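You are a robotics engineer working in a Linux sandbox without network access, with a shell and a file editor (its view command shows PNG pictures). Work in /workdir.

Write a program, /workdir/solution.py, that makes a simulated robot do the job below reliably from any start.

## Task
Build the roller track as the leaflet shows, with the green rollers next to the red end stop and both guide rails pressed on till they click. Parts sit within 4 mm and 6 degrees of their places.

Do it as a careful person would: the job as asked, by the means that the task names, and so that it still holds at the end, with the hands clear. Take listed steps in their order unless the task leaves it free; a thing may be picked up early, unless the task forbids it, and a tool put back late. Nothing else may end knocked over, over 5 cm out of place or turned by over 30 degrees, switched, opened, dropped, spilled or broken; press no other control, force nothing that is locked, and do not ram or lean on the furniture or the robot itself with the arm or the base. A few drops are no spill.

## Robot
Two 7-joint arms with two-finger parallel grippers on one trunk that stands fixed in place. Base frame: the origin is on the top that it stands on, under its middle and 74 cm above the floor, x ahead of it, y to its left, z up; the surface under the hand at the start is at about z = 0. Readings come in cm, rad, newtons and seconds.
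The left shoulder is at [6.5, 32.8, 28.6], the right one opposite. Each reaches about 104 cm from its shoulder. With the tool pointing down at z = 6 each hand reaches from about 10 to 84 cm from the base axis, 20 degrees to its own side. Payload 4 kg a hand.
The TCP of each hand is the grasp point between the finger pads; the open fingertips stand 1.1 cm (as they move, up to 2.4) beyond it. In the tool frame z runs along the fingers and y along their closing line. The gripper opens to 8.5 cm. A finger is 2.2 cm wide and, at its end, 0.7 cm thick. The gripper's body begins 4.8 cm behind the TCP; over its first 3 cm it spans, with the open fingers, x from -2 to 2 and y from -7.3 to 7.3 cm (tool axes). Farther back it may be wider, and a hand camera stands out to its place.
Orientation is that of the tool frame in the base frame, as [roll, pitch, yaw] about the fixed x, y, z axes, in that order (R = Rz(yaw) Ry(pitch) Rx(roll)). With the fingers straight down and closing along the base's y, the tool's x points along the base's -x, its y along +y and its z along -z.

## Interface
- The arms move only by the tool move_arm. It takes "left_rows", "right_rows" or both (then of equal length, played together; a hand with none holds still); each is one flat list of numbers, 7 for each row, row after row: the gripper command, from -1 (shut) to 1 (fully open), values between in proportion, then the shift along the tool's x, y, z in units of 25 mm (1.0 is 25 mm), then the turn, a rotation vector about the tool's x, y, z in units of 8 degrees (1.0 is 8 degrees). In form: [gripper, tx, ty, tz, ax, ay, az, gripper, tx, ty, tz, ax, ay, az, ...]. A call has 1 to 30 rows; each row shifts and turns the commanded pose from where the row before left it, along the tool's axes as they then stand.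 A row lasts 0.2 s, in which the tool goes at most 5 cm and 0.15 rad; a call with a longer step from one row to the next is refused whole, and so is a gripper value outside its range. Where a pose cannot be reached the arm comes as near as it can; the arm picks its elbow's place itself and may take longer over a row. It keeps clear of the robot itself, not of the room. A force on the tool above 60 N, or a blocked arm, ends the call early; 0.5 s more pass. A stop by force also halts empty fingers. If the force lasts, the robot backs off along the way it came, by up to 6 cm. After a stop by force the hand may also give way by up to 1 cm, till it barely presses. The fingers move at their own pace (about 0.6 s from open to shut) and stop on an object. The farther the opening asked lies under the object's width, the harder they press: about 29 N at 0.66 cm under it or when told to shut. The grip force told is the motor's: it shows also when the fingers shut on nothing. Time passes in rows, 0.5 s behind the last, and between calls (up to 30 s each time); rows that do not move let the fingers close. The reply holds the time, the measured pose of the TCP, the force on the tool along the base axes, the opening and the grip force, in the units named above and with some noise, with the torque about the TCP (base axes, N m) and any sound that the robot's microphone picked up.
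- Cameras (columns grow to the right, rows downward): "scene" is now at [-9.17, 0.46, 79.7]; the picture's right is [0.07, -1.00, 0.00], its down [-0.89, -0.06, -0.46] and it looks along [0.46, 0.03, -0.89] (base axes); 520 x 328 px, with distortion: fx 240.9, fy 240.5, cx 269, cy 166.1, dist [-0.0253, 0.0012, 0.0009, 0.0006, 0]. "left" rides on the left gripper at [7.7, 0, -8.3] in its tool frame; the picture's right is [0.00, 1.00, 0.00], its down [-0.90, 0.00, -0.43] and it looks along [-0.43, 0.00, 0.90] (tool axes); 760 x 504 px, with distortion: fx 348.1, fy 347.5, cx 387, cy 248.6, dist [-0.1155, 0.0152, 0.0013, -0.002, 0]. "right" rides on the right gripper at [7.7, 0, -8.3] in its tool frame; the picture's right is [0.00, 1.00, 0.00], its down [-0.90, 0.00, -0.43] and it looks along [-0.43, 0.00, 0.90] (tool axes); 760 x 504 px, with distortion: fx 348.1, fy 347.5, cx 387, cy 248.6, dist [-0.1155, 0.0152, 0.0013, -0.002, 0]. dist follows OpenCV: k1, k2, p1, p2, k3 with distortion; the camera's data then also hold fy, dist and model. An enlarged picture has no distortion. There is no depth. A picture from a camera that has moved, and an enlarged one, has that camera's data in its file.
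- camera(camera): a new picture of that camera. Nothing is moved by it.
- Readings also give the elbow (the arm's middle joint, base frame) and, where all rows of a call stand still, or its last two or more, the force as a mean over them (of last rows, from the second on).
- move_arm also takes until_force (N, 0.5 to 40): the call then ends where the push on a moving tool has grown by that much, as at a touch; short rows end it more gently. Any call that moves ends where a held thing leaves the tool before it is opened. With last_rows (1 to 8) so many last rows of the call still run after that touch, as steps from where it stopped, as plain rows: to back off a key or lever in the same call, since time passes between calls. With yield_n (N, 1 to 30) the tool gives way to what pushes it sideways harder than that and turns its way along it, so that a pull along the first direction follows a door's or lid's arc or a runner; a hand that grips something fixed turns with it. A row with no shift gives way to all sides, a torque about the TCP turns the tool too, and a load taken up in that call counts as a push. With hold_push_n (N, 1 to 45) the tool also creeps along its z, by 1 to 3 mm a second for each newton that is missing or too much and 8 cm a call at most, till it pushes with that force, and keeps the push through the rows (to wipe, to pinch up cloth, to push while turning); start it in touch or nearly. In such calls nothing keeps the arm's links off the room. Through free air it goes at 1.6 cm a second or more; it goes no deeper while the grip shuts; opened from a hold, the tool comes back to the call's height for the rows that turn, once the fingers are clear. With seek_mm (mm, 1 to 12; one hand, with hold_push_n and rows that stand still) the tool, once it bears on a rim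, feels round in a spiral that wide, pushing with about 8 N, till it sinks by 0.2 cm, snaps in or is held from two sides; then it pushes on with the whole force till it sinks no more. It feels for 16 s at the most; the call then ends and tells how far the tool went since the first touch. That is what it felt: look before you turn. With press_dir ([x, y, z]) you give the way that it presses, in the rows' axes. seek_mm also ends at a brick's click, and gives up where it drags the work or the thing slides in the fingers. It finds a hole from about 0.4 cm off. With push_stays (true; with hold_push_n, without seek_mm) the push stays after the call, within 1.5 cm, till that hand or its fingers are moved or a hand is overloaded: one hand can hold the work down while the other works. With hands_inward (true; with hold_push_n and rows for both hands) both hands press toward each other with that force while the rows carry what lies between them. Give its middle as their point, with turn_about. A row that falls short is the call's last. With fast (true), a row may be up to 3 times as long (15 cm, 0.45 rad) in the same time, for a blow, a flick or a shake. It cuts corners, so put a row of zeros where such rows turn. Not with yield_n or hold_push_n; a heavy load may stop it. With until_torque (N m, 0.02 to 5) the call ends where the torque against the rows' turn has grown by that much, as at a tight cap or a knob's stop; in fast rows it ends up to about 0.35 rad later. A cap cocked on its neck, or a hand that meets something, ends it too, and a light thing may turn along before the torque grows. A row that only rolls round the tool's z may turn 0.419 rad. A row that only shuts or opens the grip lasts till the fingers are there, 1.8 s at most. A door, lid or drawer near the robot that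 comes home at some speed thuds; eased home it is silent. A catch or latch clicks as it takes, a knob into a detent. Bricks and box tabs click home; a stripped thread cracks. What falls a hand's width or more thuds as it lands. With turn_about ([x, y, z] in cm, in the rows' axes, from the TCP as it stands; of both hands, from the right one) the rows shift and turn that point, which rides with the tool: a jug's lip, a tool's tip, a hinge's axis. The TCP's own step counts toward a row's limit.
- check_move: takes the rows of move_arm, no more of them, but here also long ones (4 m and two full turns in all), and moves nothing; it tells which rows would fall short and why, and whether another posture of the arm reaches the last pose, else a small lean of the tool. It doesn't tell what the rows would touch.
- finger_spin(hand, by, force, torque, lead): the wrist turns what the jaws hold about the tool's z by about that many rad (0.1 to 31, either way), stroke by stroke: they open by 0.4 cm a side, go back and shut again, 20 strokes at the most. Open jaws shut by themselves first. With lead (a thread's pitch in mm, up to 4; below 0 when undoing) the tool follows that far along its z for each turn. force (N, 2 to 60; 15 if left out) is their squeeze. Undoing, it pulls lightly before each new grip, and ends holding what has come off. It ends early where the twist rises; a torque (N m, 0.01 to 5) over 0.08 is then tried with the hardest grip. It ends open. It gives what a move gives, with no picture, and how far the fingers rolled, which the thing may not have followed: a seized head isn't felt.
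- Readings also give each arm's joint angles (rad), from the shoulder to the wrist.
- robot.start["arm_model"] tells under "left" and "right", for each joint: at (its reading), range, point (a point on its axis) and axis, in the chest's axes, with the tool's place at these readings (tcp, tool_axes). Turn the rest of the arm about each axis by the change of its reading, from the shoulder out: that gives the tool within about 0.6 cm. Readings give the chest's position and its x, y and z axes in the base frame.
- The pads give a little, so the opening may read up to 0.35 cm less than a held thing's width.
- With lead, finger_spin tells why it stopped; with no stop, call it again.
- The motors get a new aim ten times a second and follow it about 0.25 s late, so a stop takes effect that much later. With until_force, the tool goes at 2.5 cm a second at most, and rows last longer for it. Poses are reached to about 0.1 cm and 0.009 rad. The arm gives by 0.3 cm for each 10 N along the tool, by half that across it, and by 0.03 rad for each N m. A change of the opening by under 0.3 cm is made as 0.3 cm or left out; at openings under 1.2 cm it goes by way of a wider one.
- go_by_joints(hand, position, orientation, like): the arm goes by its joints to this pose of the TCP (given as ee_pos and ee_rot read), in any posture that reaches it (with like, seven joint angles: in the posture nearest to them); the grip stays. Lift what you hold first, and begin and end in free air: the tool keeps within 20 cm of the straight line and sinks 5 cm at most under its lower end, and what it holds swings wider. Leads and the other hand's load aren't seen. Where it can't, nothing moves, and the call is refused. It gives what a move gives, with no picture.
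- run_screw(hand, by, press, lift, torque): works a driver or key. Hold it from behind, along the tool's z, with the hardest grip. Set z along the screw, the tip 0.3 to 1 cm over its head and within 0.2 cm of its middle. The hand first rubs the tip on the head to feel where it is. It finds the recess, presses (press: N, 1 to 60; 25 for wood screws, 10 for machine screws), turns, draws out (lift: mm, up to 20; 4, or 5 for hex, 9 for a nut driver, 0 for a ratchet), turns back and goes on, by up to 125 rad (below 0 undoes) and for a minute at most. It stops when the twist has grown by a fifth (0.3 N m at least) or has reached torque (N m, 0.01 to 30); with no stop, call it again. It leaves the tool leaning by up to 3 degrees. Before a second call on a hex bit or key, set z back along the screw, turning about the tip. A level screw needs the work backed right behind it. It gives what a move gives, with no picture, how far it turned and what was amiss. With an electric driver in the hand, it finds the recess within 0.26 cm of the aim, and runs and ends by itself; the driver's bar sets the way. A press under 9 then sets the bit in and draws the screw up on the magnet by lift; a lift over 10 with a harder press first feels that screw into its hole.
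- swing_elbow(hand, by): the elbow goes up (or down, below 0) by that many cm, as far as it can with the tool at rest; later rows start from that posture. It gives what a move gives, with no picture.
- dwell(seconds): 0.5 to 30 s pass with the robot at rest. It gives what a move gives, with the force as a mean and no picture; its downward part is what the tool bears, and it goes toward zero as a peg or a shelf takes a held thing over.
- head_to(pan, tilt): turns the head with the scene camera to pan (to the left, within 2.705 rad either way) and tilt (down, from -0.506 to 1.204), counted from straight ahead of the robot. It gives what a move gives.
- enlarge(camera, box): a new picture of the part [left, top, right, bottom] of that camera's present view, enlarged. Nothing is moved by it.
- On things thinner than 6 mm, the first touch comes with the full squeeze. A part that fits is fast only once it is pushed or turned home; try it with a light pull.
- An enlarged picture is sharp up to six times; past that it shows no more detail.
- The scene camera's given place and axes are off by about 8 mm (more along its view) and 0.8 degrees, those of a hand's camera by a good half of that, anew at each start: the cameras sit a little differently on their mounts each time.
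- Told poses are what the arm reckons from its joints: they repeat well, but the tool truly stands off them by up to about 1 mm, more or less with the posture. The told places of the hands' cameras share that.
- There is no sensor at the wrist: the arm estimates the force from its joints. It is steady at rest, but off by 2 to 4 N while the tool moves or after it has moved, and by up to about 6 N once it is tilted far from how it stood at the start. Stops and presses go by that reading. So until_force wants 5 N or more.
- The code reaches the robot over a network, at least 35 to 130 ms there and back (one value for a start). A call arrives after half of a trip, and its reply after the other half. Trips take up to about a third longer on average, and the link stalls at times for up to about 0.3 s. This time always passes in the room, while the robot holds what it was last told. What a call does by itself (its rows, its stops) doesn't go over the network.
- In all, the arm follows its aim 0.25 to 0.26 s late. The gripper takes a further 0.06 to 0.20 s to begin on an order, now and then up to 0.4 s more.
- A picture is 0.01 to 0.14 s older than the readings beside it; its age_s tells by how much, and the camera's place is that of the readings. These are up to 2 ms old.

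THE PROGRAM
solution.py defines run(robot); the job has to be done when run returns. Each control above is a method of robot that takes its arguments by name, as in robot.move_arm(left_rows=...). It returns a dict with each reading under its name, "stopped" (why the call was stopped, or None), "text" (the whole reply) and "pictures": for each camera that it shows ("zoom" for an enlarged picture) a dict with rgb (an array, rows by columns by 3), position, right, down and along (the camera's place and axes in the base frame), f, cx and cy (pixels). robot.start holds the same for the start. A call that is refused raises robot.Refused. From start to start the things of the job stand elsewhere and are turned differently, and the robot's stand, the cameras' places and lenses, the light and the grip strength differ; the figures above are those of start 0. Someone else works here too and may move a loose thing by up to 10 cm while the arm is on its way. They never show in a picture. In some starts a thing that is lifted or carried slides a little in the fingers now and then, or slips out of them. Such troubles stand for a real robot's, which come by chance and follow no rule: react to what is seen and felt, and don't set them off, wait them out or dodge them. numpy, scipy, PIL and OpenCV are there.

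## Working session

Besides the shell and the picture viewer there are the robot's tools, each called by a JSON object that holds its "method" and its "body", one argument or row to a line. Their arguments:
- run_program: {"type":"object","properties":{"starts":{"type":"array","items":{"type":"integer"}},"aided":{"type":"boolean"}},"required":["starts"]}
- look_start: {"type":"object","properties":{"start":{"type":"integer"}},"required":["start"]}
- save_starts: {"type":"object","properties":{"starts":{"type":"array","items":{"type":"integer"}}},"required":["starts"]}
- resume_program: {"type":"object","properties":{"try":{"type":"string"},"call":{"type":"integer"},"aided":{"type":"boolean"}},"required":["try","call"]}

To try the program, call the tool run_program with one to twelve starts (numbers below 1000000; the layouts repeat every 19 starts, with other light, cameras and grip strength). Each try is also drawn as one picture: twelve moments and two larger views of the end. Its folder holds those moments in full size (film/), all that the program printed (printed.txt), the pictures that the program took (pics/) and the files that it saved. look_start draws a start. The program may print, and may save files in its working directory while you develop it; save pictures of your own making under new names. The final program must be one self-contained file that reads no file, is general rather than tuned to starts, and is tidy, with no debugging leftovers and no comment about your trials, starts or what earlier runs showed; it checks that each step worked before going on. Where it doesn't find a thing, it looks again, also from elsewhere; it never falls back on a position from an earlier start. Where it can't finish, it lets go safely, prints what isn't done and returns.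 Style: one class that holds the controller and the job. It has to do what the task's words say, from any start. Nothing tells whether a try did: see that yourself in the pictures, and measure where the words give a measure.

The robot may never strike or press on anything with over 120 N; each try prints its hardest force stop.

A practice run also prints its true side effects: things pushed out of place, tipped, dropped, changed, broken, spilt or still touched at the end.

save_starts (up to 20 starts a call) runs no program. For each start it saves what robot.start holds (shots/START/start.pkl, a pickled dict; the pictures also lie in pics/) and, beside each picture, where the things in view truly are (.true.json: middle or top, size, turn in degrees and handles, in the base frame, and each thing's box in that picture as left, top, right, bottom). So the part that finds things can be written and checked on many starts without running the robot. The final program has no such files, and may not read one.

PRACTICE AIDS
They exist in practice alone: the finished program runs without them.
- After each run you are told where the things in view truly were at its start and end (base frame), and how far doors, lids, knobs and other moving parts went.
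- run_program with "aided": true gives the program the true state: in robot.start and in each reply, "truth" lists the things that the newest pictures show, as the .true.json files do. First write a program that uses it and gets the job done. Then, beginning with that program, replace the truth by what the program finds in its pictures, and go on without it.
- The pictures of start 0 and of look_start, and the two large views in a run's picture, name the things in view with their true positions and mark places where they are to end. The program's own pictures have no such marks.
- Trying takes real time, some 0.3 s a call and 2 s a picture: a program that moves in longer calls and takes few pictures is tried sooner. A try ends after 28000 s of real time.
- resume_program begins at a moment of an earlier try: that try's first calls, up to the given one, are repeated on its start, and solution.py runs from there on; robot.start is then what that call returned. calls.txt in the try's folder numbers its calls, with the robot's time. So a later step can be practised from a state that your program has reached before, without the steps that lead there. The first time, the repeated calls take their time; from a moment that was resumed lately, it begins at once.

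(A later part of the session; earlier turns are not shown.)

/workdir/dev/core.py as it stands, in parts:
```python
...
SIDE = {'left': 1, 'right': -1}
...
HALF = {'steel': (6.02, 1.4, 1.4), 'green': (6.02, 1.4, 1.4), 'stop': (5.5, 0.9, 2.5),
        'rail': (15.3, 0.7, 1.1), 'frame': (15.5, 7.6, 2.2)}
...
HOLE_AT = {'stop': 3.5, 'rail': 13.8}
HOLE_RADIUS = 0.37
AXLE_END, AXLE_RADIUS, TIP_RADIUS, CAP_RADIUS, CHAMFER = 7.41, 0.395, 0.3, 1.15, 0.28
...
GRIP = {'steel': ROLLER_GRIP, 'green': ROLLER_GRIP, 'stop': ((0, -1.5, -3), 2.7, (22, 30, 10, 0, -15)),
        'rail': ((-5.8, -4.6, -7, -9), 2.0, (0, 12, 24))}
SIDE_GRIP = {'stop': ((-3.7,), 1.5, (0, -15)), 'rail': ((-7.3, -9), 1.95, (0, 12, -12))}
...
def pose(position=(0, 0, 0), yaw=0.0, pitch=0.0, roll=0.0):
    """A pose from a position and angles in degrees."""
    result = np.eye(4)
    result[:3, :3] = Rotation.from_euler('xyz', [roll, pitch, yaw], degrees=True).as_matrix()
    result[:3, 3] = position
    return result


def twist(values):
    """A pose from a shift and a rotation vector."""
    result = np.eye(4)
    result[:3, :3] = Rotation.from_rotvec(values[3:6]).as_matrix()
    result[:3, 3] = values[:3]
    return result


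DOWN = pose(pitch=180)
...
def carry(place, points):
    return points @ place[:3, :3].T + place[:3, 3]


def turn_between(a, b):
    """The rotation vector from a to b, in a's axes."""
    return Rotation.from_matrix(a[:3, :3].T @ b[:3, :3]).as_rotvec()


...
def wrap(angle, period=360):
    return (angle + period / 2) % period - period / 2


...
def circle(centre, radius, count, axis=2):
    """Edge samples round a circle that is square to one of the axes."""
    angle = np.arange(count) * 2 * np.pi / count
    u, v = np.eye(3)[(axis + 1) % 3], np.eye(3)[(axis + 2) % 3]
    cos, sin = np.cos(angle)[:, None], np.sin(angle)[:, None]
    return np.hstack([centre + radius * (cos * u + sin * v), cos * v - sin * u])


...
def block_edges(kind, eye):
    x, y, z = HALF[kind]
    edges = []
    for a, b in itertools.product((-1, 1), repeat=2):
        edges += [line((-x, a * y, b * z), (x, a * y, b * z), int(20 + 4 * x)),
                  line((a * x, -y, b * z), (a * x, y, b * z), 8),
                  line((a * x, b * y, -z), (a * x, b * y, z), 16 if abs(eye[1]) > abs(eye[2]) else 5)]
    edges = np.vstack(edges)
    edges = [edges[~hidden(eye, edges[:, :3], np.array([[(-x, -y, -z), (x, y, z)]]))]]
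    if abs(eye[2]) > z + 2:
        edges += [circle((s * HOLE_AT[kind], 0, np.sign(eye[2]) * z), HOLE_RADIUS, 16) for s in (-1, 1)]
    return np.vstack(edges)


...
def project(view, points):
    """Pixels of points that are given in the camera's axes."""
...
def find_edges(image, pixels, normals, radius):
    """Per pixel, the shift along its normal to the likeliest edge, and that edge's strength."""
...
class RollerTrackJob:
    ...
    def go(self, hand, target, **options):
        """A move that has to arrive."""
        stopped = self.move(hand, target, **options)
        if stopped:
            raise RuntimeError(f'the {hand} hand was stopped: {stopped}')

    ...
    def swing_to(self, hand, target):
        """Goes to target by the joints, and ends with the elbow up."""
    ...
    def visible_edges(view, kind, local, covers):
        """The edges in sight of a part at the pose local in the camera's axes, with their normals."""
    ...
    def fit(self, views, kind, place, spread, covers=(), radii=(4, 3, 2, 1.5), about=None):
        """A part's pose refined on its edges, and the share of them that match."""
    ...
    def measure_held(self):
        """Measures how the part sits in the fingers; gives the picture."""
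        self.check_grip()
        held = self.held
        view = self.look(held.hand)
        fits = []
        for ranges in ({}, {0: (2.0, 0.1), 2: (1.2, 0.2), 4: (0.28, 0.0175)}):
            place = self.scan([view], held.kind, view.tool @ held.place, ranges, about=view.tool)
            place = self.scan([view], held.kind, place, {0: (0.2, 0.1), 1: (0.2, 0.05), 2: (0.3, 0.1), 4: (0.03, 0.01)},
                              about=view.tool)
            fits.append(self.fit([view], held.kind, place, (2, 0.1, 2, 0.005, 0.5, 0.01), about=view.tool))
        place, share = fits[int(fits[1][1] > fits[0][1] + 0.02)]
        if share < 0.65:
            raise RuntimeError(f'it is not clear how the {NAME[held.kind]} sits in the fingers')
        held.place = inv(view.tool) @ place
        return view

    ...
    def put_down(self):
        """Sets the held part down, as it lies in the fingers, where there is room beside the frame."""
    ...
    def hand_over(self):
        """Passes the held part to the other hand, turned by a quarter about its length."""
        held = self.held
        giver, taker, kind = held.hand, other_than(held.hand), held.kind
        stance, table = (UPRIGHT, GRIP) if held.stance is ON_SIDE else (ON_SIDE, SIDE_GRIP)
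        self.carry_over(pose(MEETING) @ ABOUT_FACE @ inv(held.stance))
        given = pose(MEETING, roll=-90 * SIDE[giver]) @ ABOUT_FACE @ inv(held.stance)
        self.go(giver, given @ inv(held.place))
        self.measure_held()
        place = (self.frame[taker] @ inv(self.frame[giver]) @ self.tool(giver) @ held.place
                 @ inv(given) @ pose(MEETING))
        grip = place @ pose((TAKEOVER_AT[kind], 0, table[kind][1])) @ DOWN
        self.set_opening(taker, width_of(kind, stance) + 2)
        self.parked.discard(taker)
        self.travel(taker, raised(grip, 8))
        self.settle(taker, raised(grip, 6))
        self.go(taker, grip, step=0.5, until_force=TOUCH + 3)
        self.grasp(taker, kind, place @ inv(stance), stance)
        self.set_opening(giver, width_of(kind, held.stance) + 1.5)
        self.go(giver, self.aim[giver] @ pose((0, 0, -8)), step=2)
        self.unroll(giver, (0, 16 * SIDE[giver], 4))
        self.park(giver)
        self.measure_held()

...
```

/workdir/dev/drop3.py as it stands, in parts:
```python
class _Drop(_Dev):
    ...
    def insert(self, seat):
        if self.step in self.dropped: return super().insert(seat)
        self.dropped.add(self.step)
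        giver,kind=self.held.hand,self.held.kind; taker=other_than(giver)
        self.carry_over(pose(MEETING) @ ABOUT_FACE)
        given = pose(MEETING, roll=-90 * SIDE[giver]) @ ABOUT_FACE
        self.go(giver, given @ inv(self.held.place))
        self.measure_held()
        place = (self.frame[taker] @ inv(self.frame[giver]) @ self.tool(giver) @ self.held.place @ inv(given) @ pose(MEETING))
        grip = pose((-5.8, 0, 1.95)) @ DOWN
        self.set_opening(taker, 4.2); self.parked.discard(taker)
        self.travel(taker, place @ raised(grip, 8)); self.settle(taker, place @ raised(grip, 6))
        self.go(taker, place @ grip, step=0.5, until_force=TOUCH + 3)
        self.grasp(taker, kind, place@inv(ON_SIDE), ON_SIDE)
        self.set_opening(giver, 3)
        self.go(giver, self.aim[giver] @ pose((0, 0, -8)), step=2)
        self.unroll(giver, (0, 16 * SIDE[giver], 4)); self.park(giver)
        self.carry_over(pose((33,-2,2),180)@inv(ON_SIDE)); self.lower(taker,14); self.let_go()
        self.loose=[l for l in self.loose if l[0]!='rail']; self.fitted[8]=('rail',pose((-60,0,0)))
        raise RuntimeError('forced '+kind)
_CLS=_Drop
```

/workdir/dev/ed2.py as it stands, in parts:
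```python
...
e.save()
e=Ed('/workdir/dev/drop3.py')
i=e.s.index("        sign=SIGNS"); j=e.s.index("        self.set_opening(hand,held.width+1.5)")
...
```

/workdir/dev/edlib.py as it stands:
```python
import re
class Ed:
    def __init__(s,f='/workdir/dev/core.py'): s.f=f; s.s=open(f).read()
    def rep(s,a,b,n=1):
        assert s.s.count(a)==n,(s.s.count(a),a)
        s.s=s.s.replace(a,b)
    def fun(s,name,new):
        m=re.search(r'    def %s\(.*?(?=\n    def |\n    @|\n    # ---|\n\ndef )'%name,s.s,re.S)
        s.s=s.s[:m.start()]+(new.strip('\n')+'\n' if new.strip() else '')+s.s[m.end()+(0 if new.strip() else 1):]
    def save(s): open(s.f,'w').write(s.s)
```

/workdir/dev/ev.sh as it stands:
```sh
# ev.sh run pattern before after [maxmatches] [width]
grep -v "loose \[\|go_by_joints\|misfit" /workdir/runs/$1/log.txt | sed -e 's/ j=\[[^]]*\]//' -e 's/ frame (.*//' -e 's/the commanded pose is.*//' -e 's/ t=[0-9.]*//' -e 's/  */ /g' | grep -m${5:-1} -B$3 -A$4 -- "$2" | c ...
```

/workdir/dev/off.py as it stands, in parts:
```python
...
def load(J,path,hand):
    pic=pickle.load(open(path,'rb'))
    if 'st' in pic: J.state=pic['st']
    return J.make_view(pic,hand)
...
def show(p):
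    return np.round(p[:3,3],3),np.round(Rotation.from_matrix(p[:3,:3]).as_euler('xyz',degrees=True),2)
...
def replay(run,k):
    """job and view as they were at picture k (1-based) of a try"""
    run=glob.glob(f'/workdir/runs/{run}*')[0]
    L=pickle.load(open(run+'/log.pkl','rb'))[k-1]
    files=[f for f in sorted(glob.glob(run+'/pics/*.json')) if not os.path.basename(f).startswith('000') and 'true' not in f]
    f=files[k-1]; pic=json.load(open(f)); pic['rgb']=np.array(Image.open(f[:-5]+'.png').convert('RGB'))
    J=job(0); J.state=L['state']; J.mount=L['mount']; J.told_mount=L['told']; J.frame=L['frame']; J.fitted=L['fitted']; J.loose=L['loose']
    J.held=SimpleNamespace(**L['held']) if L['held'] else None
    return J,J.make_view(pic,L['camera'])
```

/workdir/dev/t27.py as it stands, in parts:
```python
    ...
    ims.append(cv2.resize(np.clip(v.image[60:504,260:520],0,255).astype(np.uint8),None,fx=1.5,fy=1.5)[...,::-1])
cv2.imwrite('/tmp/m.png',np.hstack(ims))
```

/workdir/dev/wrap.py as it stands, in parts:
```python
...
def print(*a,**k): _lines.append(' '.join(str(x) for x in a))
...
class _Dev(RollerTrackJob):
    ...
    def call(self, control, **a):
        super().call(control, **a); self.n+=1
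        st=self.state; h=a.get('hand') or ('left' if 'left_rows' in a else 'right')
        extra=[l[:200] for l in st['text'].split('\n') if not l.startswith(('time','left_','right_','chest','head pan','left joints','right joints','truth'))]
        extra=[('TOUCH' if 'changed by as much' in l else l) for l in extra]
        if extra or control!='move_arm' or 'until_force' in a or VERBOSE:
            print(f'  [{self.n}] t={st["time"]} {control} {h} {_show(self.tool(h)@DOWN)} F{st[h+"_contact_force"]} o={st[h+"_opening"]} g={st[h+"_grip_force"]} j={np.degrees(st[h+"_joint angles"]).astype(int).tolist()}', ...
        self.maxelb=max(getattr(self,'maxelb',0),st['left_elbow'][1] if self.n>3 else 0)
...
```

View /workdir/runs/028_start0/film.png

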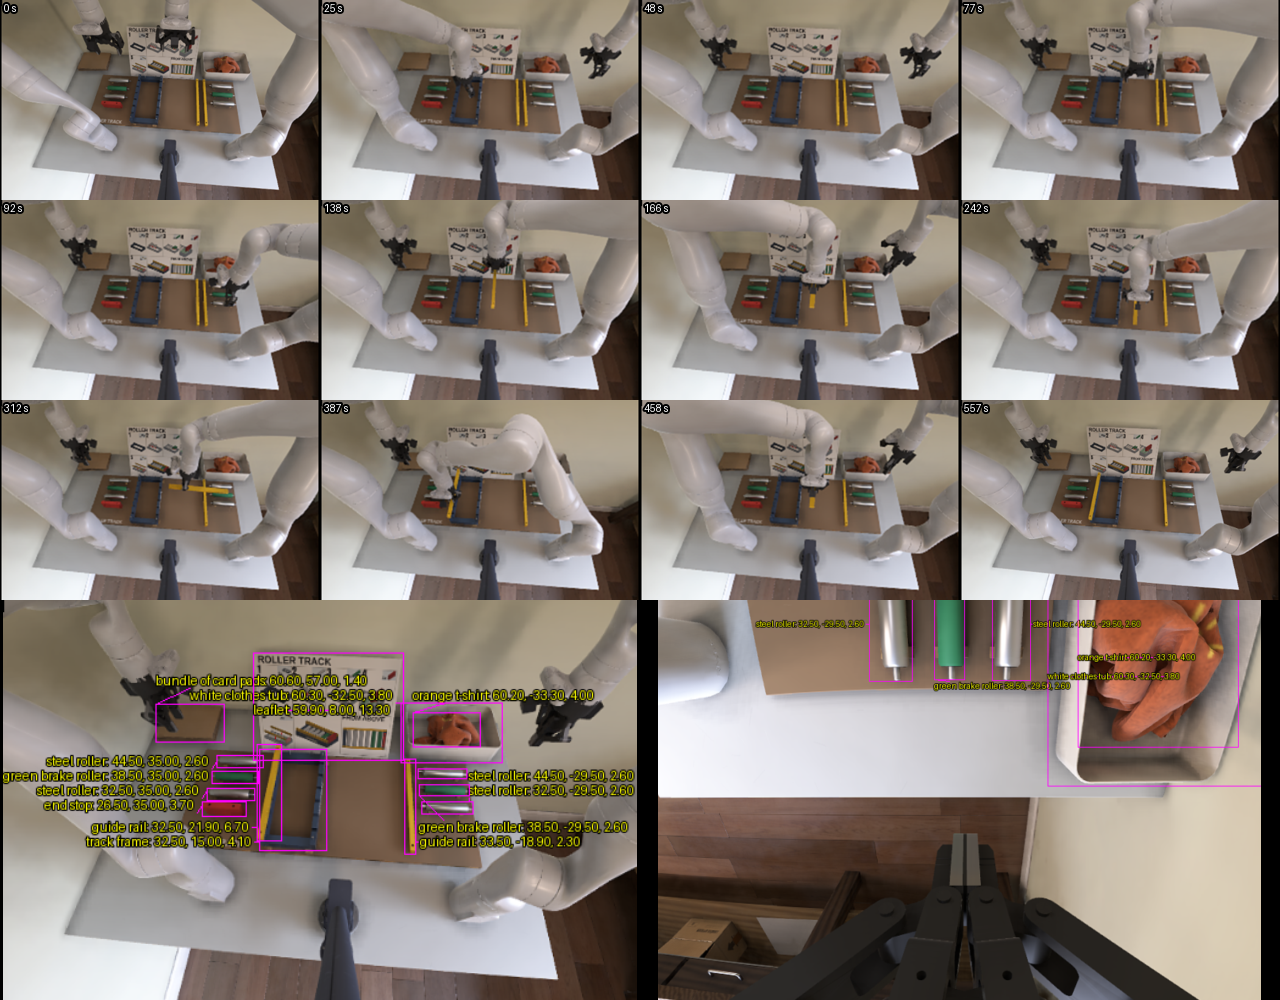

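```bash
cd /workdir/dev; cat > ed5.py <<'E'
from edlib import *
e=Ed()
e.fun('unroll','''
    def roll_to(self, hand, target):
        """Goes straight to a near pose of another tilt, in stages that keep the elbow up."""
        start = self.aim[hand]
        turn = turn_between(start, target)
        count = int(norm(turn) / 0.35) + 1
        for share in np.arange(1, count + 1) / count:
            shift = share * (target[:3, 3] - start[:3, 3])
            self.swing_to(hand, pose(shift) @ start @ twist(np.r_[0, 0, 0, share * turn]))

    def unroll(self, hand, shift=(0, 0, 0)):
        """Turns a hand that is rolled to point sideways till it points down, and shifts it meanwhile."""
        tool = self.aim[hand]
        if abs(tool[2, 1]) > 0.5:
            self.roll_to(hand, pose(shift) @ tool @ pose(roll=np.degrees(np.arctan2(tool[2, 1], -tool[2, 2]))))
''')
e.rep("self.go(giver, given @ inv(held.place))","self.roll_to(giver, given @ inv(held.place))")
e.rep("self.go(giver, self.aim[giver] @ pose((0, 0, -8)), step=2)","self.swing_to(giver, self.aim[giver] @ pose((0, 0, -6)))")
e.rep("(0, 16 * SIDE[giver], 4)","(0, 18 * SIDE[giver], 4)")
e.save()
e=Ed('/workdir/dev/drop3.py')
i=e.s.index("        giver,kind=self.held"); j=e.s.index("        raise RuntimeError('forced")
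e.s=e.s[:i]+'''        kind=self.held.kind; self.hand_over(); self.hand_over(); self.put_down(); self.fitted[8]=('rail',pose((-60,0,0)))
        self.loose=[l for l in self.loose if l[0]!='rail' or l[1][1,3]>-12]
'''+e.s[j:]
e.save()
e=Ed('/workdir/dev/wrap.py')
e.rep("'left joints','right joints','truth'","'left joints','right joints','truth','hardest','stops so far'")
e.save()
E
python3 ed5.py; cd ..; cat dev/core.py dev/wrap.py dev/drop3.py > solution.py; python3 -m py_compile solution.py; sh dev/ev.sh 028_start0 "not where it was" 9 0 1 130
```

```text
 rail (33.07 -1.96 1.89 | 89.9 -0.1 -0.0) share 0.78 col 1.00 ok
 take right rail (33.07 -1.96 1.89 | -90.1 -0.1 -0.0) grip (-7.30 -1.95 0.00 | 90.0 0.0 -0.0) open 3.6000000000000005 cost 27.2 SI
 [87] move_arm right (25.77 -1.99 11.29 | -0.0 -0.1 -0.1) F[1.4, -1.0, 1.0] o=8.52 g=0.1
 [89] PIC 20 right (25.76 -2.00 11.29 | -0.0 -0.2 -0.1)
 rail (33.09 -1.98 1.91 | -90.1 -0.1 -0.0) share 1.10 col 1.00 ok
 [91] move_arm right (25.81 -1.95 3.86 | -0.1 -0.1 -0.1) F[1.6, 0.3, 0.4] o=3.65 g=0.0
 TRUTH guide rail (33.1, -11.2, 1.9) -4.0 90 (1.2, 2.6)
 [92] PIC 21 right (25.81 -1.95 3.86 | -0.1 -0.1 -0.1)
 rail (32.64 -2.44 1.91 | -90.1 -0.1 0.7) share 0.10 col 0.00 NO
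Setback: the guide rail is not where it was
```

{"method": "run_program", "body": {
  "starts": [5],
  "aided": true
}}

```text
start 5: the program ran to its end; ended at 598 s after 292 calls; force stops 0; side effects: none; picture: runs/029_start5/film.png
truly, at the start (base frame, cm): steel roller middle [32.5, 35.0, 2.6], turned 0.0 degrees; steel roller middle [44.5, 35.0, 2.6], turned 0.0 degrees; steel roller middle [32.5, -29.5, 2.6], turned 0.0 degrees; steel roller middle [44.5, -29.5, 2.6], turned 0.0 degrees; green brake roller middle [38.5, 35.0, 2.6], turned 0.0 degrees; green brake roller middle [38.5, -29.5, 2.6], turned 0.0 degrees; end stop middle [26.5, 35.0, 3.7], turned 0.0 degrees; guide rail middle [33.5, -14.5, 2.3], turned 0.0 degrees; guide rail middle [33.5, -18.9, 2.3], turned 0.0 degrees; leaflet middle [59.9, 8.0, 13.3], turned -90.0 degrees; brown work board middle [32.5, 5.0, 0.9], turned -90.0 degrees; track frame middle [32.5, 15.0, 4.1], turned 0.0 degrees; bundle of card pads middle [60.6, 57.0, 1.4], turned -87.0 degrees; orange t-shirt middle [60.1, -34.3, 4.0], its own corners (two of the hem, then the upper outer ends) [[55.7, -35.0, 0.6], [60.2, -35.0, 0.5], [65.7, -41.9, 0.5], [58.6, -23.3, 0.5]], the middle of its top edge [64.7, -32.6, 0.6], 19% lying open; white clothes tub middle [60.2, -33.5, 3.8], turned -89.0 degrees
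truly, at the end (base frame, cm): steel roller middle [32.5, 35.0, 2.6], turned 0.0 degrees; steel roller middle [44.5, 35.0, 2.6], turned 0.0 degrees; steel roller middle [32.5, -29.5, 2.6], turned 0.0 degrees; steel roller middle [44.5, -29.5, 2.6], turned 0.0 degrees; green brake roller middle [38.5, 35.0, 2.6], turned 0.0 degrees; green brake roller middle [38.5, -29.5, 2.6], turned 0.0 degrees; end stop middle [26.5, 35.0, 3.7], turned 0.0 degrees; guide rail middle [32.7, 1.0, 2.3], turned 0.0 degrees; guide rail middle [33.5, -18.9, 2.3], turned 0.0 degrees; orange t-shirt middle [60.1, -34.3, 4.0], its own corners (two of the hem, then the upper outer ends) [[55.7, -35.0, 0.6], [60.2, -35.0, 0.5], [65.7, -41.9, 0.5], [58.6, -23.3, 0.5]], the middle of its top edge [64.7, -32.6, 0.6], 19% lying open; white clothes tub middle [60.2, -33.5, 3.8], turned -89.0 degrees; bundle of card pads middle [60.6, 57.0, 1.4], turned -87.0 degrees; track frame middle [32.5, 15.0, 4.1], turned 0.0 degrees; leaflet middle [59.9, 8.0, 13.3], turned -90.0 degrees
Setback: the guide rail is not where it was
Setback: forced rail
Setback: it is not clear how the guide rail sits in the fingers
Setback: the guide rail is not where it was
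Setback: it is not clear how the guide rail sits in the fingers
Setback: it is not clear how the guide rail sits in the fingers
Setback: it is not clear how the guide rail sits in the fingers
Setback: it is not clear how the guide rail sits in the fingers
Giving up: it has been tried too often
Not done: guide rail of step 8, guide rail of step 9
calls 292 pics 62 t 597.6 cpu 685 maxelb 39.9
```

```bash
cd /workdir; sh dev/ev.sh 029_start5 "not clear" 7 0 5 130
```

```text
 [132] PIC 27 right (26.92 0.98 11.99 | 0.2 0.5 -0.1)
 inhand (-5.72 0.00 1.94 | -0.0 1.2 -0.2) at (32.66 0.99 10.11 | 0.2 -0.6 0.1) sh [0.57, 0.92, 0.92]
 TRUTH guide rail (32.5, 21.9, 9.7) 0 180 (8.5, 10.9)
 [135] PIC 28 right (26.77 21.90 11.80 | 0.1 0.8 0.1)
 inhand (-5.73 0.01 1.91 | 0.0 1.0 -0.2) at (32.51 21.92 9.90 | 0.1 -0.2 0.3) sh [0.92, 0.79, 0.71]
 TRUTH guide rail (32.5, 21.9, 8.6) 0 180 (7.4, 9.8)
 [137] PIC 29 right (26.79 21.86 10.67 | 0.1 0.8 0.1)
Setback: it is not clear how the guide rail sits in the fingers
--
 take right rail (32.38 21.84 6.70 | -0.0 -0.0 0.7) grip (-5.80 0.00 2.00 | 0.0 -0.0 0.0) open 2.8 cost -47.8 
 [190] PIC 41 right (26.57 21.76 16.21 | 0.2 -0.2 0.5)
 rail (32.54 21.99 6.76 | -0.0 -0.1 0.1) share 0.92 col 0.98 ok
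 [192] move_arm right (26.69 22.00 8.72 | 0.2 -0.2 -0.0) F[-0.2, -2.0, 1.5] o=2.8 g=0.1
 [193] PIC 42 right (26.69 22.00 8.72 | 0.2 -0.2 -0.0)
 rail (32.53 21.99 6.78 | -0.0 -0.1 0.1) share 0.67 col 0.97 ok
 [196] PIC 43 right (26.69 22.01 11.85 | -0.0 0.0 -0.0)
Setback: it is not clear how the guide rail sits in the fingers
--
 take right rail (32.38 21.84 6.70 | -0.0 -0.0 0.7) grip (-5.80 0.00 2.00 | 0.0 -0.0 0.0) open 2.8 cost -47.8 
 [237] PIC 51 right (26.57 21.80 16.19 | -0.0 -0.1 0.5)
 rail (32.54 21.99 6.76 | -0.0 -0.0 0.0) share 0.96 col 0.98 ok
 [239] move_arm right (26.70 21.98 8.77 | -0.1 -0.1 0.0) F[-1.1, -0.7, 0.3] o=2.8 g=0.1
 [240] PIC 52 right (26.70 21.98 8.77 | -0.1 -0.1 0.0)
 rail (32.54 22.00 6.76 | -0.0 -0.1 0.1) share 0.60 col 0.97 ok
 [243] PIC 53 right (26.72 21.96 11.90 | -0.1 0.0 0.0)
Setback: it is not clear how the guide rail sits in the fingers
--
 [255] PIC 55 right (26.87 1.08 4.34 | -0.1 -0.1 -0.1)
 rail (32.69 1.08 2.35 | 0.0 0.0 -0.1) share 0.67 col 0.97 ok
 [258] PIC 56 right (26.88 1.07 11.97 | -0.1 0.0 -0.1)
 inhand (-5.78 0.01 2.02 | 0.0 0.5 -0.0) at (32.68 1.05 10.01 | -0.1 -0.5 -0.0) sh [0.57, 0.87, 0.9]
 [261] PIC 57 right (26.74 22.03 11.92 | -0.1 0.3 -0.0)
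 inhand (-5.79 0.01 1.99 | 0.0 0.4 -0.1) at (32.54 22.02 9.94 | -0.1 -0.1 0.0) sh [0.9, 0.71, 0.71]
 [263] PIC 58 right (26.81 21.97 10.70 | -0.1 0.3 -0.1)
Setback: it is not clear how the guide rail sits in the fingers
--
 rail (32.70 1.11 2.37 | -0.1 -0.2 -0.0) share 0.92 col 0.98 ok
 [276] move_arm right (26.91 1.08 4.35 | -0.1 -0.3 -0.1) F[-1.6, -1.6, 0.8] o=2.84 g=0.1
 [277] PIC 60 right (26.91 1.08 4.35 | -0.1 -0.3 -0.1)
 rail (32.70 1.09 2.39 | -0.1 -0.2 -0.0) share 0.74 col 0.97 ok
 [280] PIC 61 right (26.90 1.12 11.93 | -0.1 -0.1 -0.1)
 inhand (-5.75 0.01 2.01 | 0.0 0.4 -0.1) at (32.67 1.11 9.98 | -0.1 -0.5 0.0) sh [0.64, 0.91, 0.91]
 [283] PIC 62 right (26.77 22.03 11.88 | -0.1 0.4 -0.2)
Setback: it is not clear how the guide rail sits in the fingers
```

```bash
cd /workdir/dev; cat > t28.py <<'E'
from off import *
ims=[]
for run,k in (('029_start5',29),('029_start5',43),('029_start5',57)):
    J,v=replay(run,k)
    pl=v.tool@J.held.place
    p,s=J.fit([v],'rail',pl,(2, 0.1, 2, 0.005, 0.5, 0.01), about=v.tool); print(s,show(inv(p)@v.tool@DOWN))
    edges,normals=J.visible_edges(v,'rail',inv(v.pose)@p,())
    px=project(v,carry(inv(v.pose)@p,edges[:,:3])); sh,st=find_edges(v.image,px,normals,1.5)
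    lw=np.abs(edges[:,3])>0.999; hit=(abs(sh)<1.2)&(st>3.5); print(lw.sum(),hit[lw].mean(),(~lw).sum(),hit[~lw].sum())
    im=cv2.resize(np.clip(v.image,0,255).astype(np.uint8),None,fx=2,fy=2)
    for q,h in zip(px,hit): cv2.circle(im,(int(q[0]*2+1),int(q[1]*2+1)),2,(0,255,0) if h else (255,0,255),-1)
    ims.append(im[:,520:1040,::-1])
cv2.imwrite('/tmp/m.png',np.hstack(ims))
E
OMP_NUM_THREADS=1 python3 t28.py
```

```text
0.5714285714285714 (array([-5.737e+00,  5.000e-03,  1.906e+00]), array([ 0.  ,  0.98, -0.16]))
71 0.9859154929577465 14 8
0.5714285714285714 (array([-5.834,  0.006,  1.923]), array([ 0.  ,  0.27, -0.09]))
75 0.9866666666666667 14 8
0.7142857142857143 (array([-5.792,  0.01 ,  1.987]), array([ 0.  ,  0.43, -0.07]))
74 0.9864864864864865 14 10
```

View /tmp/m.png

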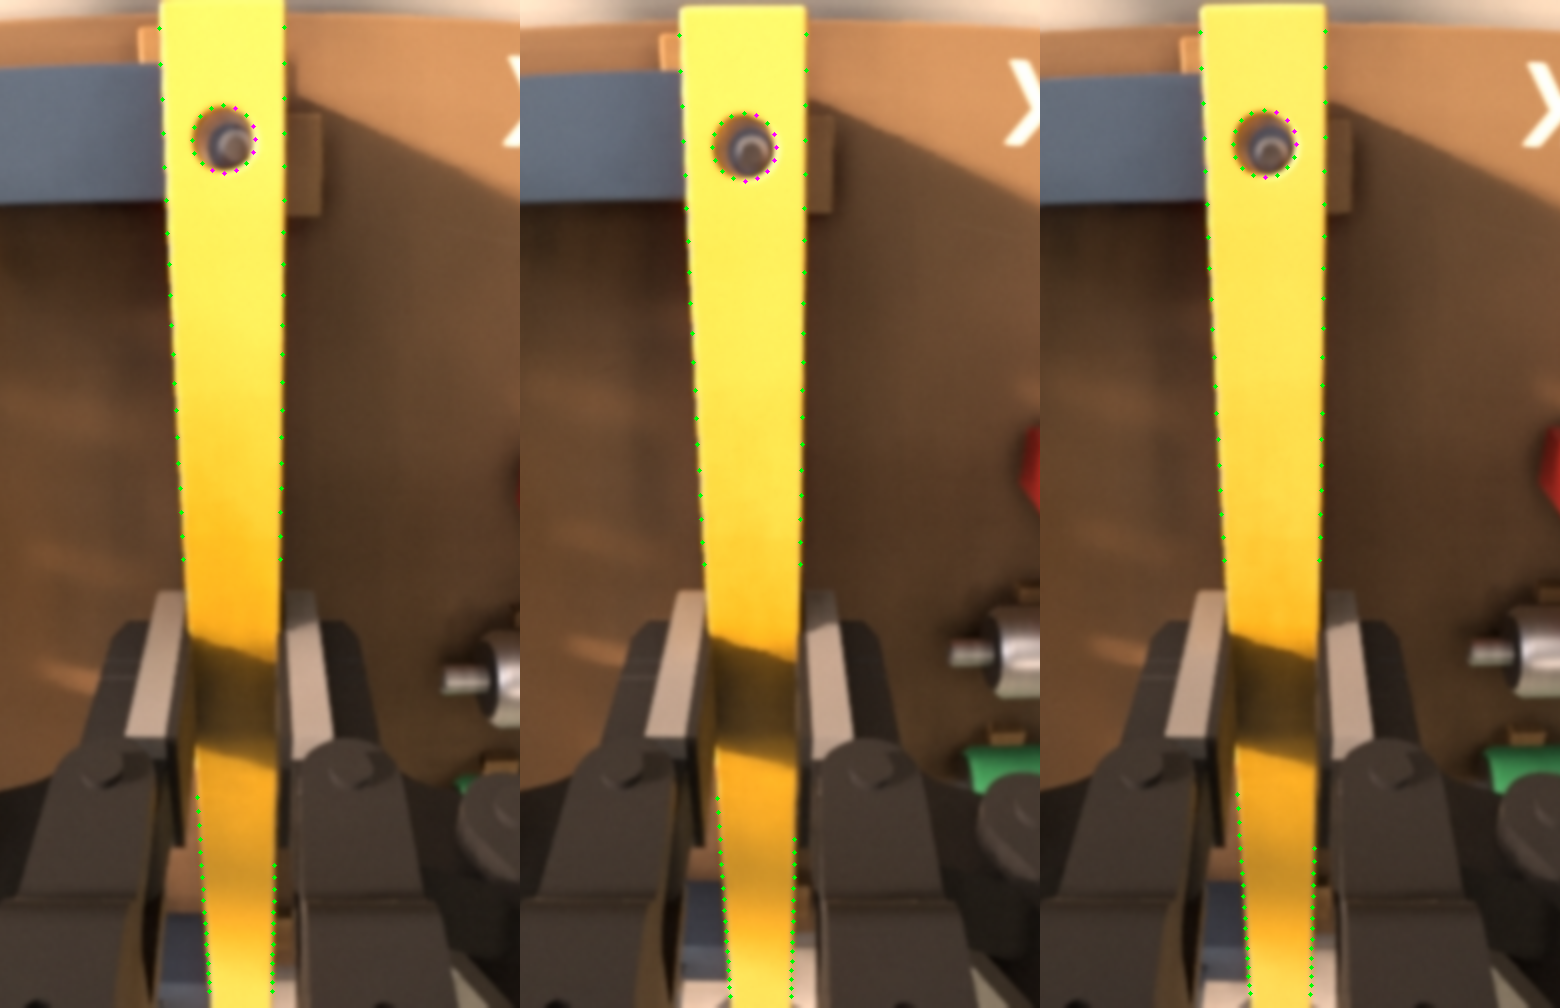

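```bash
cd /workdir/dev; cat > t29.py <<'E'
from off import *
import sys
for run in sorted(glob.glob('/workdir/runs/0[12]*')):
    if not os.path.exists(run+'/log.pkl') or os.path.basename(run)[:3] not in ('014','020','023','029'): continue
    L=pickle.load(open(run+'/log.pkl','rb')); out={}
    for kind in ('rail','stop'):
        ks=[i+1 for i,l in enumerate(L) if l['held'] and l['held']['kind']==kind and abs(l['held']['place'][1,1])>0.9][1:6:2]
        rs=[]
        for k in ks:
            J,v=replay(os.path.basename(run),k)
            p,s=J.fit([v],kind,v.tool@J.held.place,(2, 0.1, 2, 0.005, 0.5, 0.01), about=v.tool)
            e=circle((-HOLE_AT[kind],0,HALF[kind][2]),HOLE_RADIUS,16); c=np.array([-HOLE_AT[kind],0,HALF[kind][2]])
            loc=inv(v.pose)@p; px=project(v,carry(loc,e[:,:3])); px2=project(v,carry(loc,c+(e[:,:3]-c)*1.1)); n=px2-px; sc=norm(n,axis=1); n/=sc[:,None]
            sh,st=find_edges(v.image,px,n,3); rs.append((round(float(np.median(sh)),1),round(float(HOLE_RADIUS*(1+0.1*np.median(sh/sc))),3),round(float(s),2)))
        out[kind]=rs
    print(os.path.basename(run),out)
E
OMP_NUM_THREADS=1 python3 t29.py; cat ../runs/02[0138]*/log.txt | grep inhand | sed 's/.*sh \[//; s/\].*//' | awk -F', ' '{m=$NF; if($(NF-1)>m)m=$(NF-1); printf "%.1f\n", int(m*10)/10}' | sort | uniq -c
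```

```text
014_start1 {'rail': [(-0.4, 0.357, 0.99), (-0.4, 0.357, 0.97), (-0.3, 0.36, 1.0)], 'stop': [(0.5, 0.386, 1.0)]}
014_start10 {'rail': [(-0.6, 0.352, 1.0), (-0.4, 0.359, 1.0), (-0.4, 0.358, 1.0)], 'stop': [(0.4, 0.382, 1.0)]}
014_start11 {'rail': [(-0.4, 0.359, 1.0), (-0.5, 0.356, 1.0), (-0.3, 0.362, 1.0)], 'stop': [(0.5, 0.386, 1.0)]}
014_start3 {'rail': [], 'stop': [(0.8, 0.394, 0.94)]}
014_start6 {'rail': [(-0.5, 0.355, 1.0), (-0.4, 0.361, 0.93), (-0.7, 0.354, 0.86)], 'stop': [(0.7, 0.391, 0.86)]}
014_start7 {'rail': [(-0.5, 0.355, 0.98), (-0.5, 0.357, 0.86), (-0.7, 0.354, 0.77)], 'stop': [(0.5, 0.387, 1.0)]}
014_start8 {'rail': [(-0.3, 0.361, 1.0), (-0.4, 0.36, 1.0), (-0.4, 0.36, 1.0)], 'stop': [(0.7, 0.392, 0.95)]}
014_start9 {'rail': [], 'stop': []}
020_start3 {'rail': [(-0.3, 0.361, 0.98), (-0.3, 0.361, 1.0), (-0.4, 0.36, 0.98)], 'stop': [(0.8, 0.394, 0.96), (0.9, 0.398, 0.92)]}
020_start8 {'rail': [(-0.4, 0.358, 1.0), (-0.2, 0.363, 1.0), (-0.4, 0.361, 0.99)], 'stop': [(0.5, 0.388, 1.0), (0.6, 0.389, 1.0)]}
020_start9 {'rail': [(-0.4, 0.357, 1.0), (-0.4, 0.359, 1.0), (-0.4, 0.359, 0.98)], 'stop': [(0.5, 0.387, 1.0), (0.5, 0.386, 1.0)]}
023_start0 {'rail': [(-0.0, 0.369, 0.99), (-0.1, 0.366, 0.91), (-0.1, 0.366, 1.0)], 'stop': []}
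023_start8 {'rail': [(-0.2, 0.365, 1.0), (-0.5, 0.358, 0.95), (-0.1, 0.369, 0.99)], 'stop': []}
029_start5 {'rail': [(-0.2, 0.365, 1.0), (-0.4, 0.36, 0.92), (-1.0, 0.347, 0.57)], 'stop': []}
      2 0.6
      5 0.7
     19 0.8
    116 0.9
     72 1.0
```

```bash
cd /workdir/dev; cat > ed6.py <<'E'
from edlib import *
e=Ed()
e.rep("HOLE_RADIUS = 0.37","HOLE_RADIUS = {'stop': 0.388, 'rail': 0.356}")
e.rep("z), HOLE_RADIUS, 16)","z), HOLE_RADIUS[kind], 16)")
e.rep("'rail': ((-5.8, -4.6, -7, -9), 2.0,","'rail': ((-6.6, -5.4, -8, -9.5), 2.0,")
e.rep("if share < 0.65:","if share < 0.6:")
e.save()
E
python3 ed6.py; OMP_NUM_THREADS=1 python3 t28.py; cd ..; cat dev/core.py dev/wrap.py dev/drop3.py > solution.py; python3 -m py_compile solution.py
```

```text
1.0 (array([-5.724,  0.006,  1.907]), array([-0.  ,  0.95, -0.17]))
71 1.0 14 14
0.9285714285714286 (array([-5.824,  0.006,  1.921]), array([-0.  ,  0.22, -0.1 ]))
75 1.0 14 12
1.0 (array([-5.789,  0.011,  1.984]), array([-0.  ,  0.38, -0.08]))
74 1.0 14 14
```

{"method": "run_program", "body": {
  "starts": [5],
  "aided": true
}}

```text
start 5: the program ran to its end; ended at 480 s after 240 calls; force stops 0; side effects: none; picture: runs/030_start5/film.png
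truly, at the start (base frame, cm): steel roller middle [32.5, 35.0, 2.6], turned 0.0 degrees; steel roller middle [44.5, 35.0, 2.6], turned 0.0 degrees; steel roller middle [32.5, -29.5, 2.6], turned 0.0 degrees; steel roller middle [44.5, -29.5, 2.6], turned 0.0 degrees; green brake roller middle [38.5, 35.0, 2.6], turned 0.0 degrees; green brake roller middle [38.5, -29.5, 2.6], turned 0.0 degrees; end stop middle [26.5, 35.0, 3.7], turned 0.0 degrees; guide rail middle [33.5, -14.5, 2.3], turned 0.0 degrees; guide rail middle [33.5, -18.9, 2.3], turned 0.0 degrees; leaflet middle [59.9, 8.0, 13.3], turned -90.0 degrees; brown work board middle [32.5, 5.0, 0.9], turned -90.0 degrees; track frame middle [32.5, 15.0, 4.1], turned 0.0 degrees; bundle of card pads middle [60.6, 57.0, 1.4], turned -87.0 degrees; orange t-shirt middle [60.1, -34.3, 4.0], its own corners (two of the hem, then the upper outer ends) [[55.7, -35.0, 0.6], [60.2, -35.0, 0.5], [65.7, -41.9, 0.5], [58.6, -23.3, 0.5]], the middle of its top edge [64.7, -32.6, 0.6], 19% lying open; white clothes tub middle [60.2, -33.5, 3.8], turned -89.0 degrees
truly, at the end (base frame, cm): steel roller middle [32.5, 35.0, 2.6], turned 0.0 degrees; steel roller middle [44.5, 35.0, 2.6], turned 0.0 degrees; steel roller middle [32.5, -29.5, 2.6], turned 0.0 degrees; steel roller middle [44.5, -29.5, 2.6], turned 0.0 degrees; green brake roller middle [38.5, 35.0, 2.6], turned 0.0 degrees; green brake roller middle [38.5, -29.5, 2.6], turned 0.0 degrees; end stop middle [26.5, 35.0, 3.7], turned 0.0 degrees; guide rail middle [32.5, 21.9, 6.7], turned 0.0 degrees; guide rail middle [33.5, -18.9, 2.3], turned 0.0 degrees; orange t-shirt middle [60.1, -34.3, 4.0], its own corners (two of the hem, then the upper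 outer ends) [[55.7, -35.0, 0.6], [60.2, -35.0, 0.5], [65.7, -41.9, 0.5], [58.6, -23.3, 0.5]], the middle of its top edge [64.7, -32.6, 0.6], 19% lying open; white clothes tub middle [60.2, -33.5, 3.8], turned -89.0 degrees; bundle of card pads middle [60.6, 57.0, 1.4], turned -87.0 degrees; track frame middle [32.5, 15.0, 4.1], turned 0.0 degrees; leaflet middle [59.9, 8.0, 13.3], turned -90.0 degrees
Setback: forced rail
Setback: the guide rail did not click and has been turned over
Not done: guide rail of step 9
calls 240 pics 41 t 479.9 cpu 37 maxelb 40.11
```

```bash
cd /workdir; grep -c leant runs/030_start5/log.txt; cat dev/core.py dev/wrap.py dev/drop2.py > solution.py; python3 -m py_compile solution.py; cp dev/core.py dev/core_v3.py
```

```text
0
```

{"method": "run_program", "body": {
  "starts": [3,4,7],
  "aided": true
}}

```text
start 3: the program ran to its end; ended at 955 s after 424 calls; force stops 0; side effects: none; picture: runs/031_start3/film.png
truly, at the start (base frame, cm): steel roller middle [32.5, 35.0, 2.6], turned 0.0 degrees; steel roller middle [44.5, 35.0, 2.6], turned 0.0 degrees; steel roller middle [32.5, -29.5, 2.6], turned 0.0 degrees; steel roller middle [44.5, -29.5, 2.6], turned 0.0 degrees; green brake roller middle [38.8, 32.2, 2.6], turned -9.0 degrees; green brake roller middle [38.5, -29.5, 2.6], turned 0.0 degrees; end stop middle [26.5, 35.0, 3.7], turned 0.0 degrees; guide rail middle [33.5, -14.5, 2.3], turned 0.0 degrees; guide rail middle [33.5, -18.9, 2.3], turned 0.0 degrees; brown work board middle [32.5, 5.0, 0.9], turned -90.0 degrees; track frame middle [32.5, 15.0, 4.1], turned 0.0 degrees; leaflet middle [59.9, 8.0, 13.3], turned -90.0 degrees
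truly, at the end (base frame, cm): steel roller middle [34.6, 14.9, 4.6], turned 0.0 degrees; steel roller middle [30.3, 14.9, 4.6], turned 0.0 degrees; steel roller middle [25.9, 14.9, 4.6], turned 0.0 degrees; steel roller middle [21.5, 14.7, 4.6], turned 0.0 degrees; green brake roller middle [39.0, 14.9, 4.6], turned 0.0 degrees; green brake roller middle [43.4, 14.8, 4.6], turned 0.0 degrees; end stop middle [43.5, 23.8, 5.6], turned -90.0 degrees; guide rail middle [33.5, -14.5, 2.3], turned 0.0 degrees; guide rail middle [33.5, -18.8, 2.3], turned 0.0 degrees; orange t-shirt middle [59.7, -34.8, 4.0], its own corners (two of the hem, then the upper outer ends) [[55.3, -35.4, 0.6], [59.8, -35.5, 0.5], [65.2, -42.5, 0.5], [58.4, -23.7, 0.5]], the middle of its top edge [64.4, -33.2, 0.6], 19% lying open; white clothes tub middle [59.9, -34.0, 3.8], turned -90.0 degrees; bundle of card pads middle [60.6, 57.0, 1.4], turned -87.0 degrees; track frame middle [32.5, 14.9, 4.1], turned 0.0 degrees; leaflet middle [59.9, 8.0, 13.3], turned -90.0 degrees
Setback: forced steel
Setback: forced steel
Setback: forced steel
Setback: forced steel
Setback: forced green
Setback: forced green
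Setback: forced stop
Setback: the end stop is not where it was
Setback: the end stop is not where it was
Setback: the end stop is not where it was
Setback: the end stop is not where it was
Setback: the end stop is not where it was
Setback: the end stop is not where it was
Setback: the end stop is not where it was
Giving up: it has been tried too often
Not done: end stop of step 7, guide rail of step 8, guide rail of step 9
calls 424 pics 118 t 955.4 cpu 525 maxelb 48.0

start 4: the program ran to its end; ended at 979 s after 513 calls; force stops 0; side effects: none; picture: runs/031_start4/film.png
truly, at the start (base frame, cm): steel roller middle [32.5, 35.0, 2.6], turned 0.0 degrees; steel roller middle [44.5, 35.0, 2.6], turned 0.0 degrees; steel roller middle [32.5, -29.5, 2.6], turned 0.0 degrees; steel roller middle [44.5, -29.5, 2.6], turned 0.0 degrees; green brake roller middle [38.5, 35.0, 2.6], turned 0.0 degrees; green brake roller middle [38.5, -29.5, 2.6], turned 0.0 degrees; end stop middle [26.5, 35.0, 3.7], turned 0.0 degrees; guide rail middle [33.5, -14.5, 2.3], turned 0.0 degrees; guide rail middle [33.5, -18.9, 2.3], turned 0.0 degrees; leaflet middle [60.1, 7.4, 13.3], turned -90.0 degrees; brown work board middle [32.5, 5.0, 0.9], turned -90.0 degrees; track frame middle [32.5, 15.0, 4.1], turned 0.0 degrees; bundle of card pads middle [60.6, 57.0, 1.4], turned -87.0 degrees; orange t-shirt middle [59.7, -34.7, 4.0], its own corners (two of the hem, then the upper outer ends) [[55.3, -35.4, 0.6], [59.8, -35.5, 0.5], [65.2, -42.5, 0.5], [58.4, -23.7, 0.5]], the middle of its top edge [64.4, -33.2, 0.6], 19% lying open; white clothes tub middle [59.9, -34.0, 3.8], turned -90.0 degrees
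truly, at the end (base frame, cm): steel roller middle [34.6, 14.9, 4.6], turned 0.0 degrees; steel roller middle [30.2, 14.9, 4.6], turned 0.0 degrees; steel roller middle [25.8, 14.9, 4.6], turned 0.0 degrees; steel roller middle [21.5, 14.9, 4.6], turned 0.0 degrees; green brake roller middle [39.1, 14.9, 4.6], turned 0.0 degrees; green brake roller middle [43.4, 14.9, 4.6], turned 0.0 degrees; end stop middle [46.7, 15.0, 6.7], turned -180.0 degrees; guide rail middle [32.5, 21.8, 6.7], turned 0.0 degrees; guide rail middle [32.5, 8.0, 6.7], turned 0.0 degrees; orange t-shirt middle [59.7, -34.7, 4.0], its own corners (two of the hem, then the upper outer ends) [[55.3, -35.4, 0.6], [59.8, -35.5, 0.5], [65.2, -42.5, 0.5], [58.4, -23.7, 0.5]], the middle of its top edge [64.4, -33.2, 0.6], 19% lying open; white clothes tub middle [59.9, -34.0, 3.8], turned -90.0 degrees; bundle of card pads middle [60.6, 57.0, 1.4], turned -87.0 degrees; track frame middle [32.5, 14.9, 4.1], turned 0.0 degrees; leaflet middle [60.1, 7.4, 13.3], turned -90.0 degrees
Setback: forced steel
Setback: forced steel
Setback: forced steel
Setback: forced steel
Setback: forced green
Setback: forced green
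Setback: forced stop
Setback: forced rail
Setback: forced rail
The roller track is built.
calls 513 pics 131 t 979.3 cpu 387 maxelb 45.2

start 7: the program ran to its end; ended at 859 s after 489 calls; force stops 0; side effects: none; picture: runs/031_start7/film.png
truly, at the start (base frame, cm): steel roller middle [32.5, 35.0, 2.6], turned 0.0 degrees; steel roller middle [44.5, 35.0, 2.6], turned 0.0 degrees; steel roller middle [32.5, -29.5, 2.6], turned 0.0 degrees; steel roller middle [44.6, -33.7, 2.6], turned 180.0 degrees; green brake roller middle [38.5, 35.0, 2.6], turned 0.0 degrees; green brake roller middle [38.5, -29.5, 2.6], turned 0.0 degrees; end stop middle [26.5, 35.0, 3.7], turned 0.0 degrees; guide rail middle [33.5, -14.5, 2.3], turned 0.0 degrees; guide rail middle [33.5, -18.9, 2.3], turned 0.0 degrees; brown work board middle [32.5, 5.0, 0.9], turned -90.0 degrees; track frame middle [32.5, 15.0, 4.1], turned 0.0 degrees; leaflet middle [59.9, 8.0, 13.3], turned -90.0 degrees; bundle of card pads middle [60.6, 57.0, 1.4], turned -87.0 degrees
truly, at the end (base frame, cm): steel roller middle [34.7, 15.0, 4.6], turned 0.0 degrees; steel roller middle [30.3, 15.0, 4.6], turned 0.0 degrees; steel roller middle [25.9, 15.0, 4.6], turned 0.0 degrees; steel roller middle [21.5, 15.0, 4.6], turned 180.0 degrees; green brake roller middle [39.1, 15.0, 4.6], turned 0.0 degrees; green brake roller middle [43.5, 15.0, 4.6], turned 0.0 degrees; end stop middle [46.8, 14.9, 6.7], turned 0.0 degrees; guide rail middle [32.5, 21.9, 6.7], turned 0.0 degrees; guide rail middle [32.5, 8.1, 6.7], turned 0.0 degrees; orange t-shirt middle [59.7, -34.8, 4.0], its own corners (two of the hem, then the upper outer ends) [[55.3, -35.4, 0.6], [59.8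, -35.5, 0.5], [65.2, -42.5, 0.5], [58.4, -23.7, 0.5]], the middle of its top edge [64.4, -33.2, 0.6], 19% lying open; white clothes tub middle [59.9, -34.0, 3.8], turned -90.0 degrees; bundle of card pads middle [60.6, 57.0, 1.4], turned -87.0 degrees; track frame middle [32.5, 15.0, 4.1], turned 0.0 degrees; leaflet middle [59.9, 8.0, 13.3], turned -90.0 degrees
Setback: forced steel
Setback: forced steel
Setback: forced steel
Setback: forced steel
Setback: forced green
Setback: forced green
Setback: forced stop
Setback: forced rail
Setback: forced rail
The roller track is built.
calls 489 pics 127 t 859.5 cpu 196 maxelb 42.4
```

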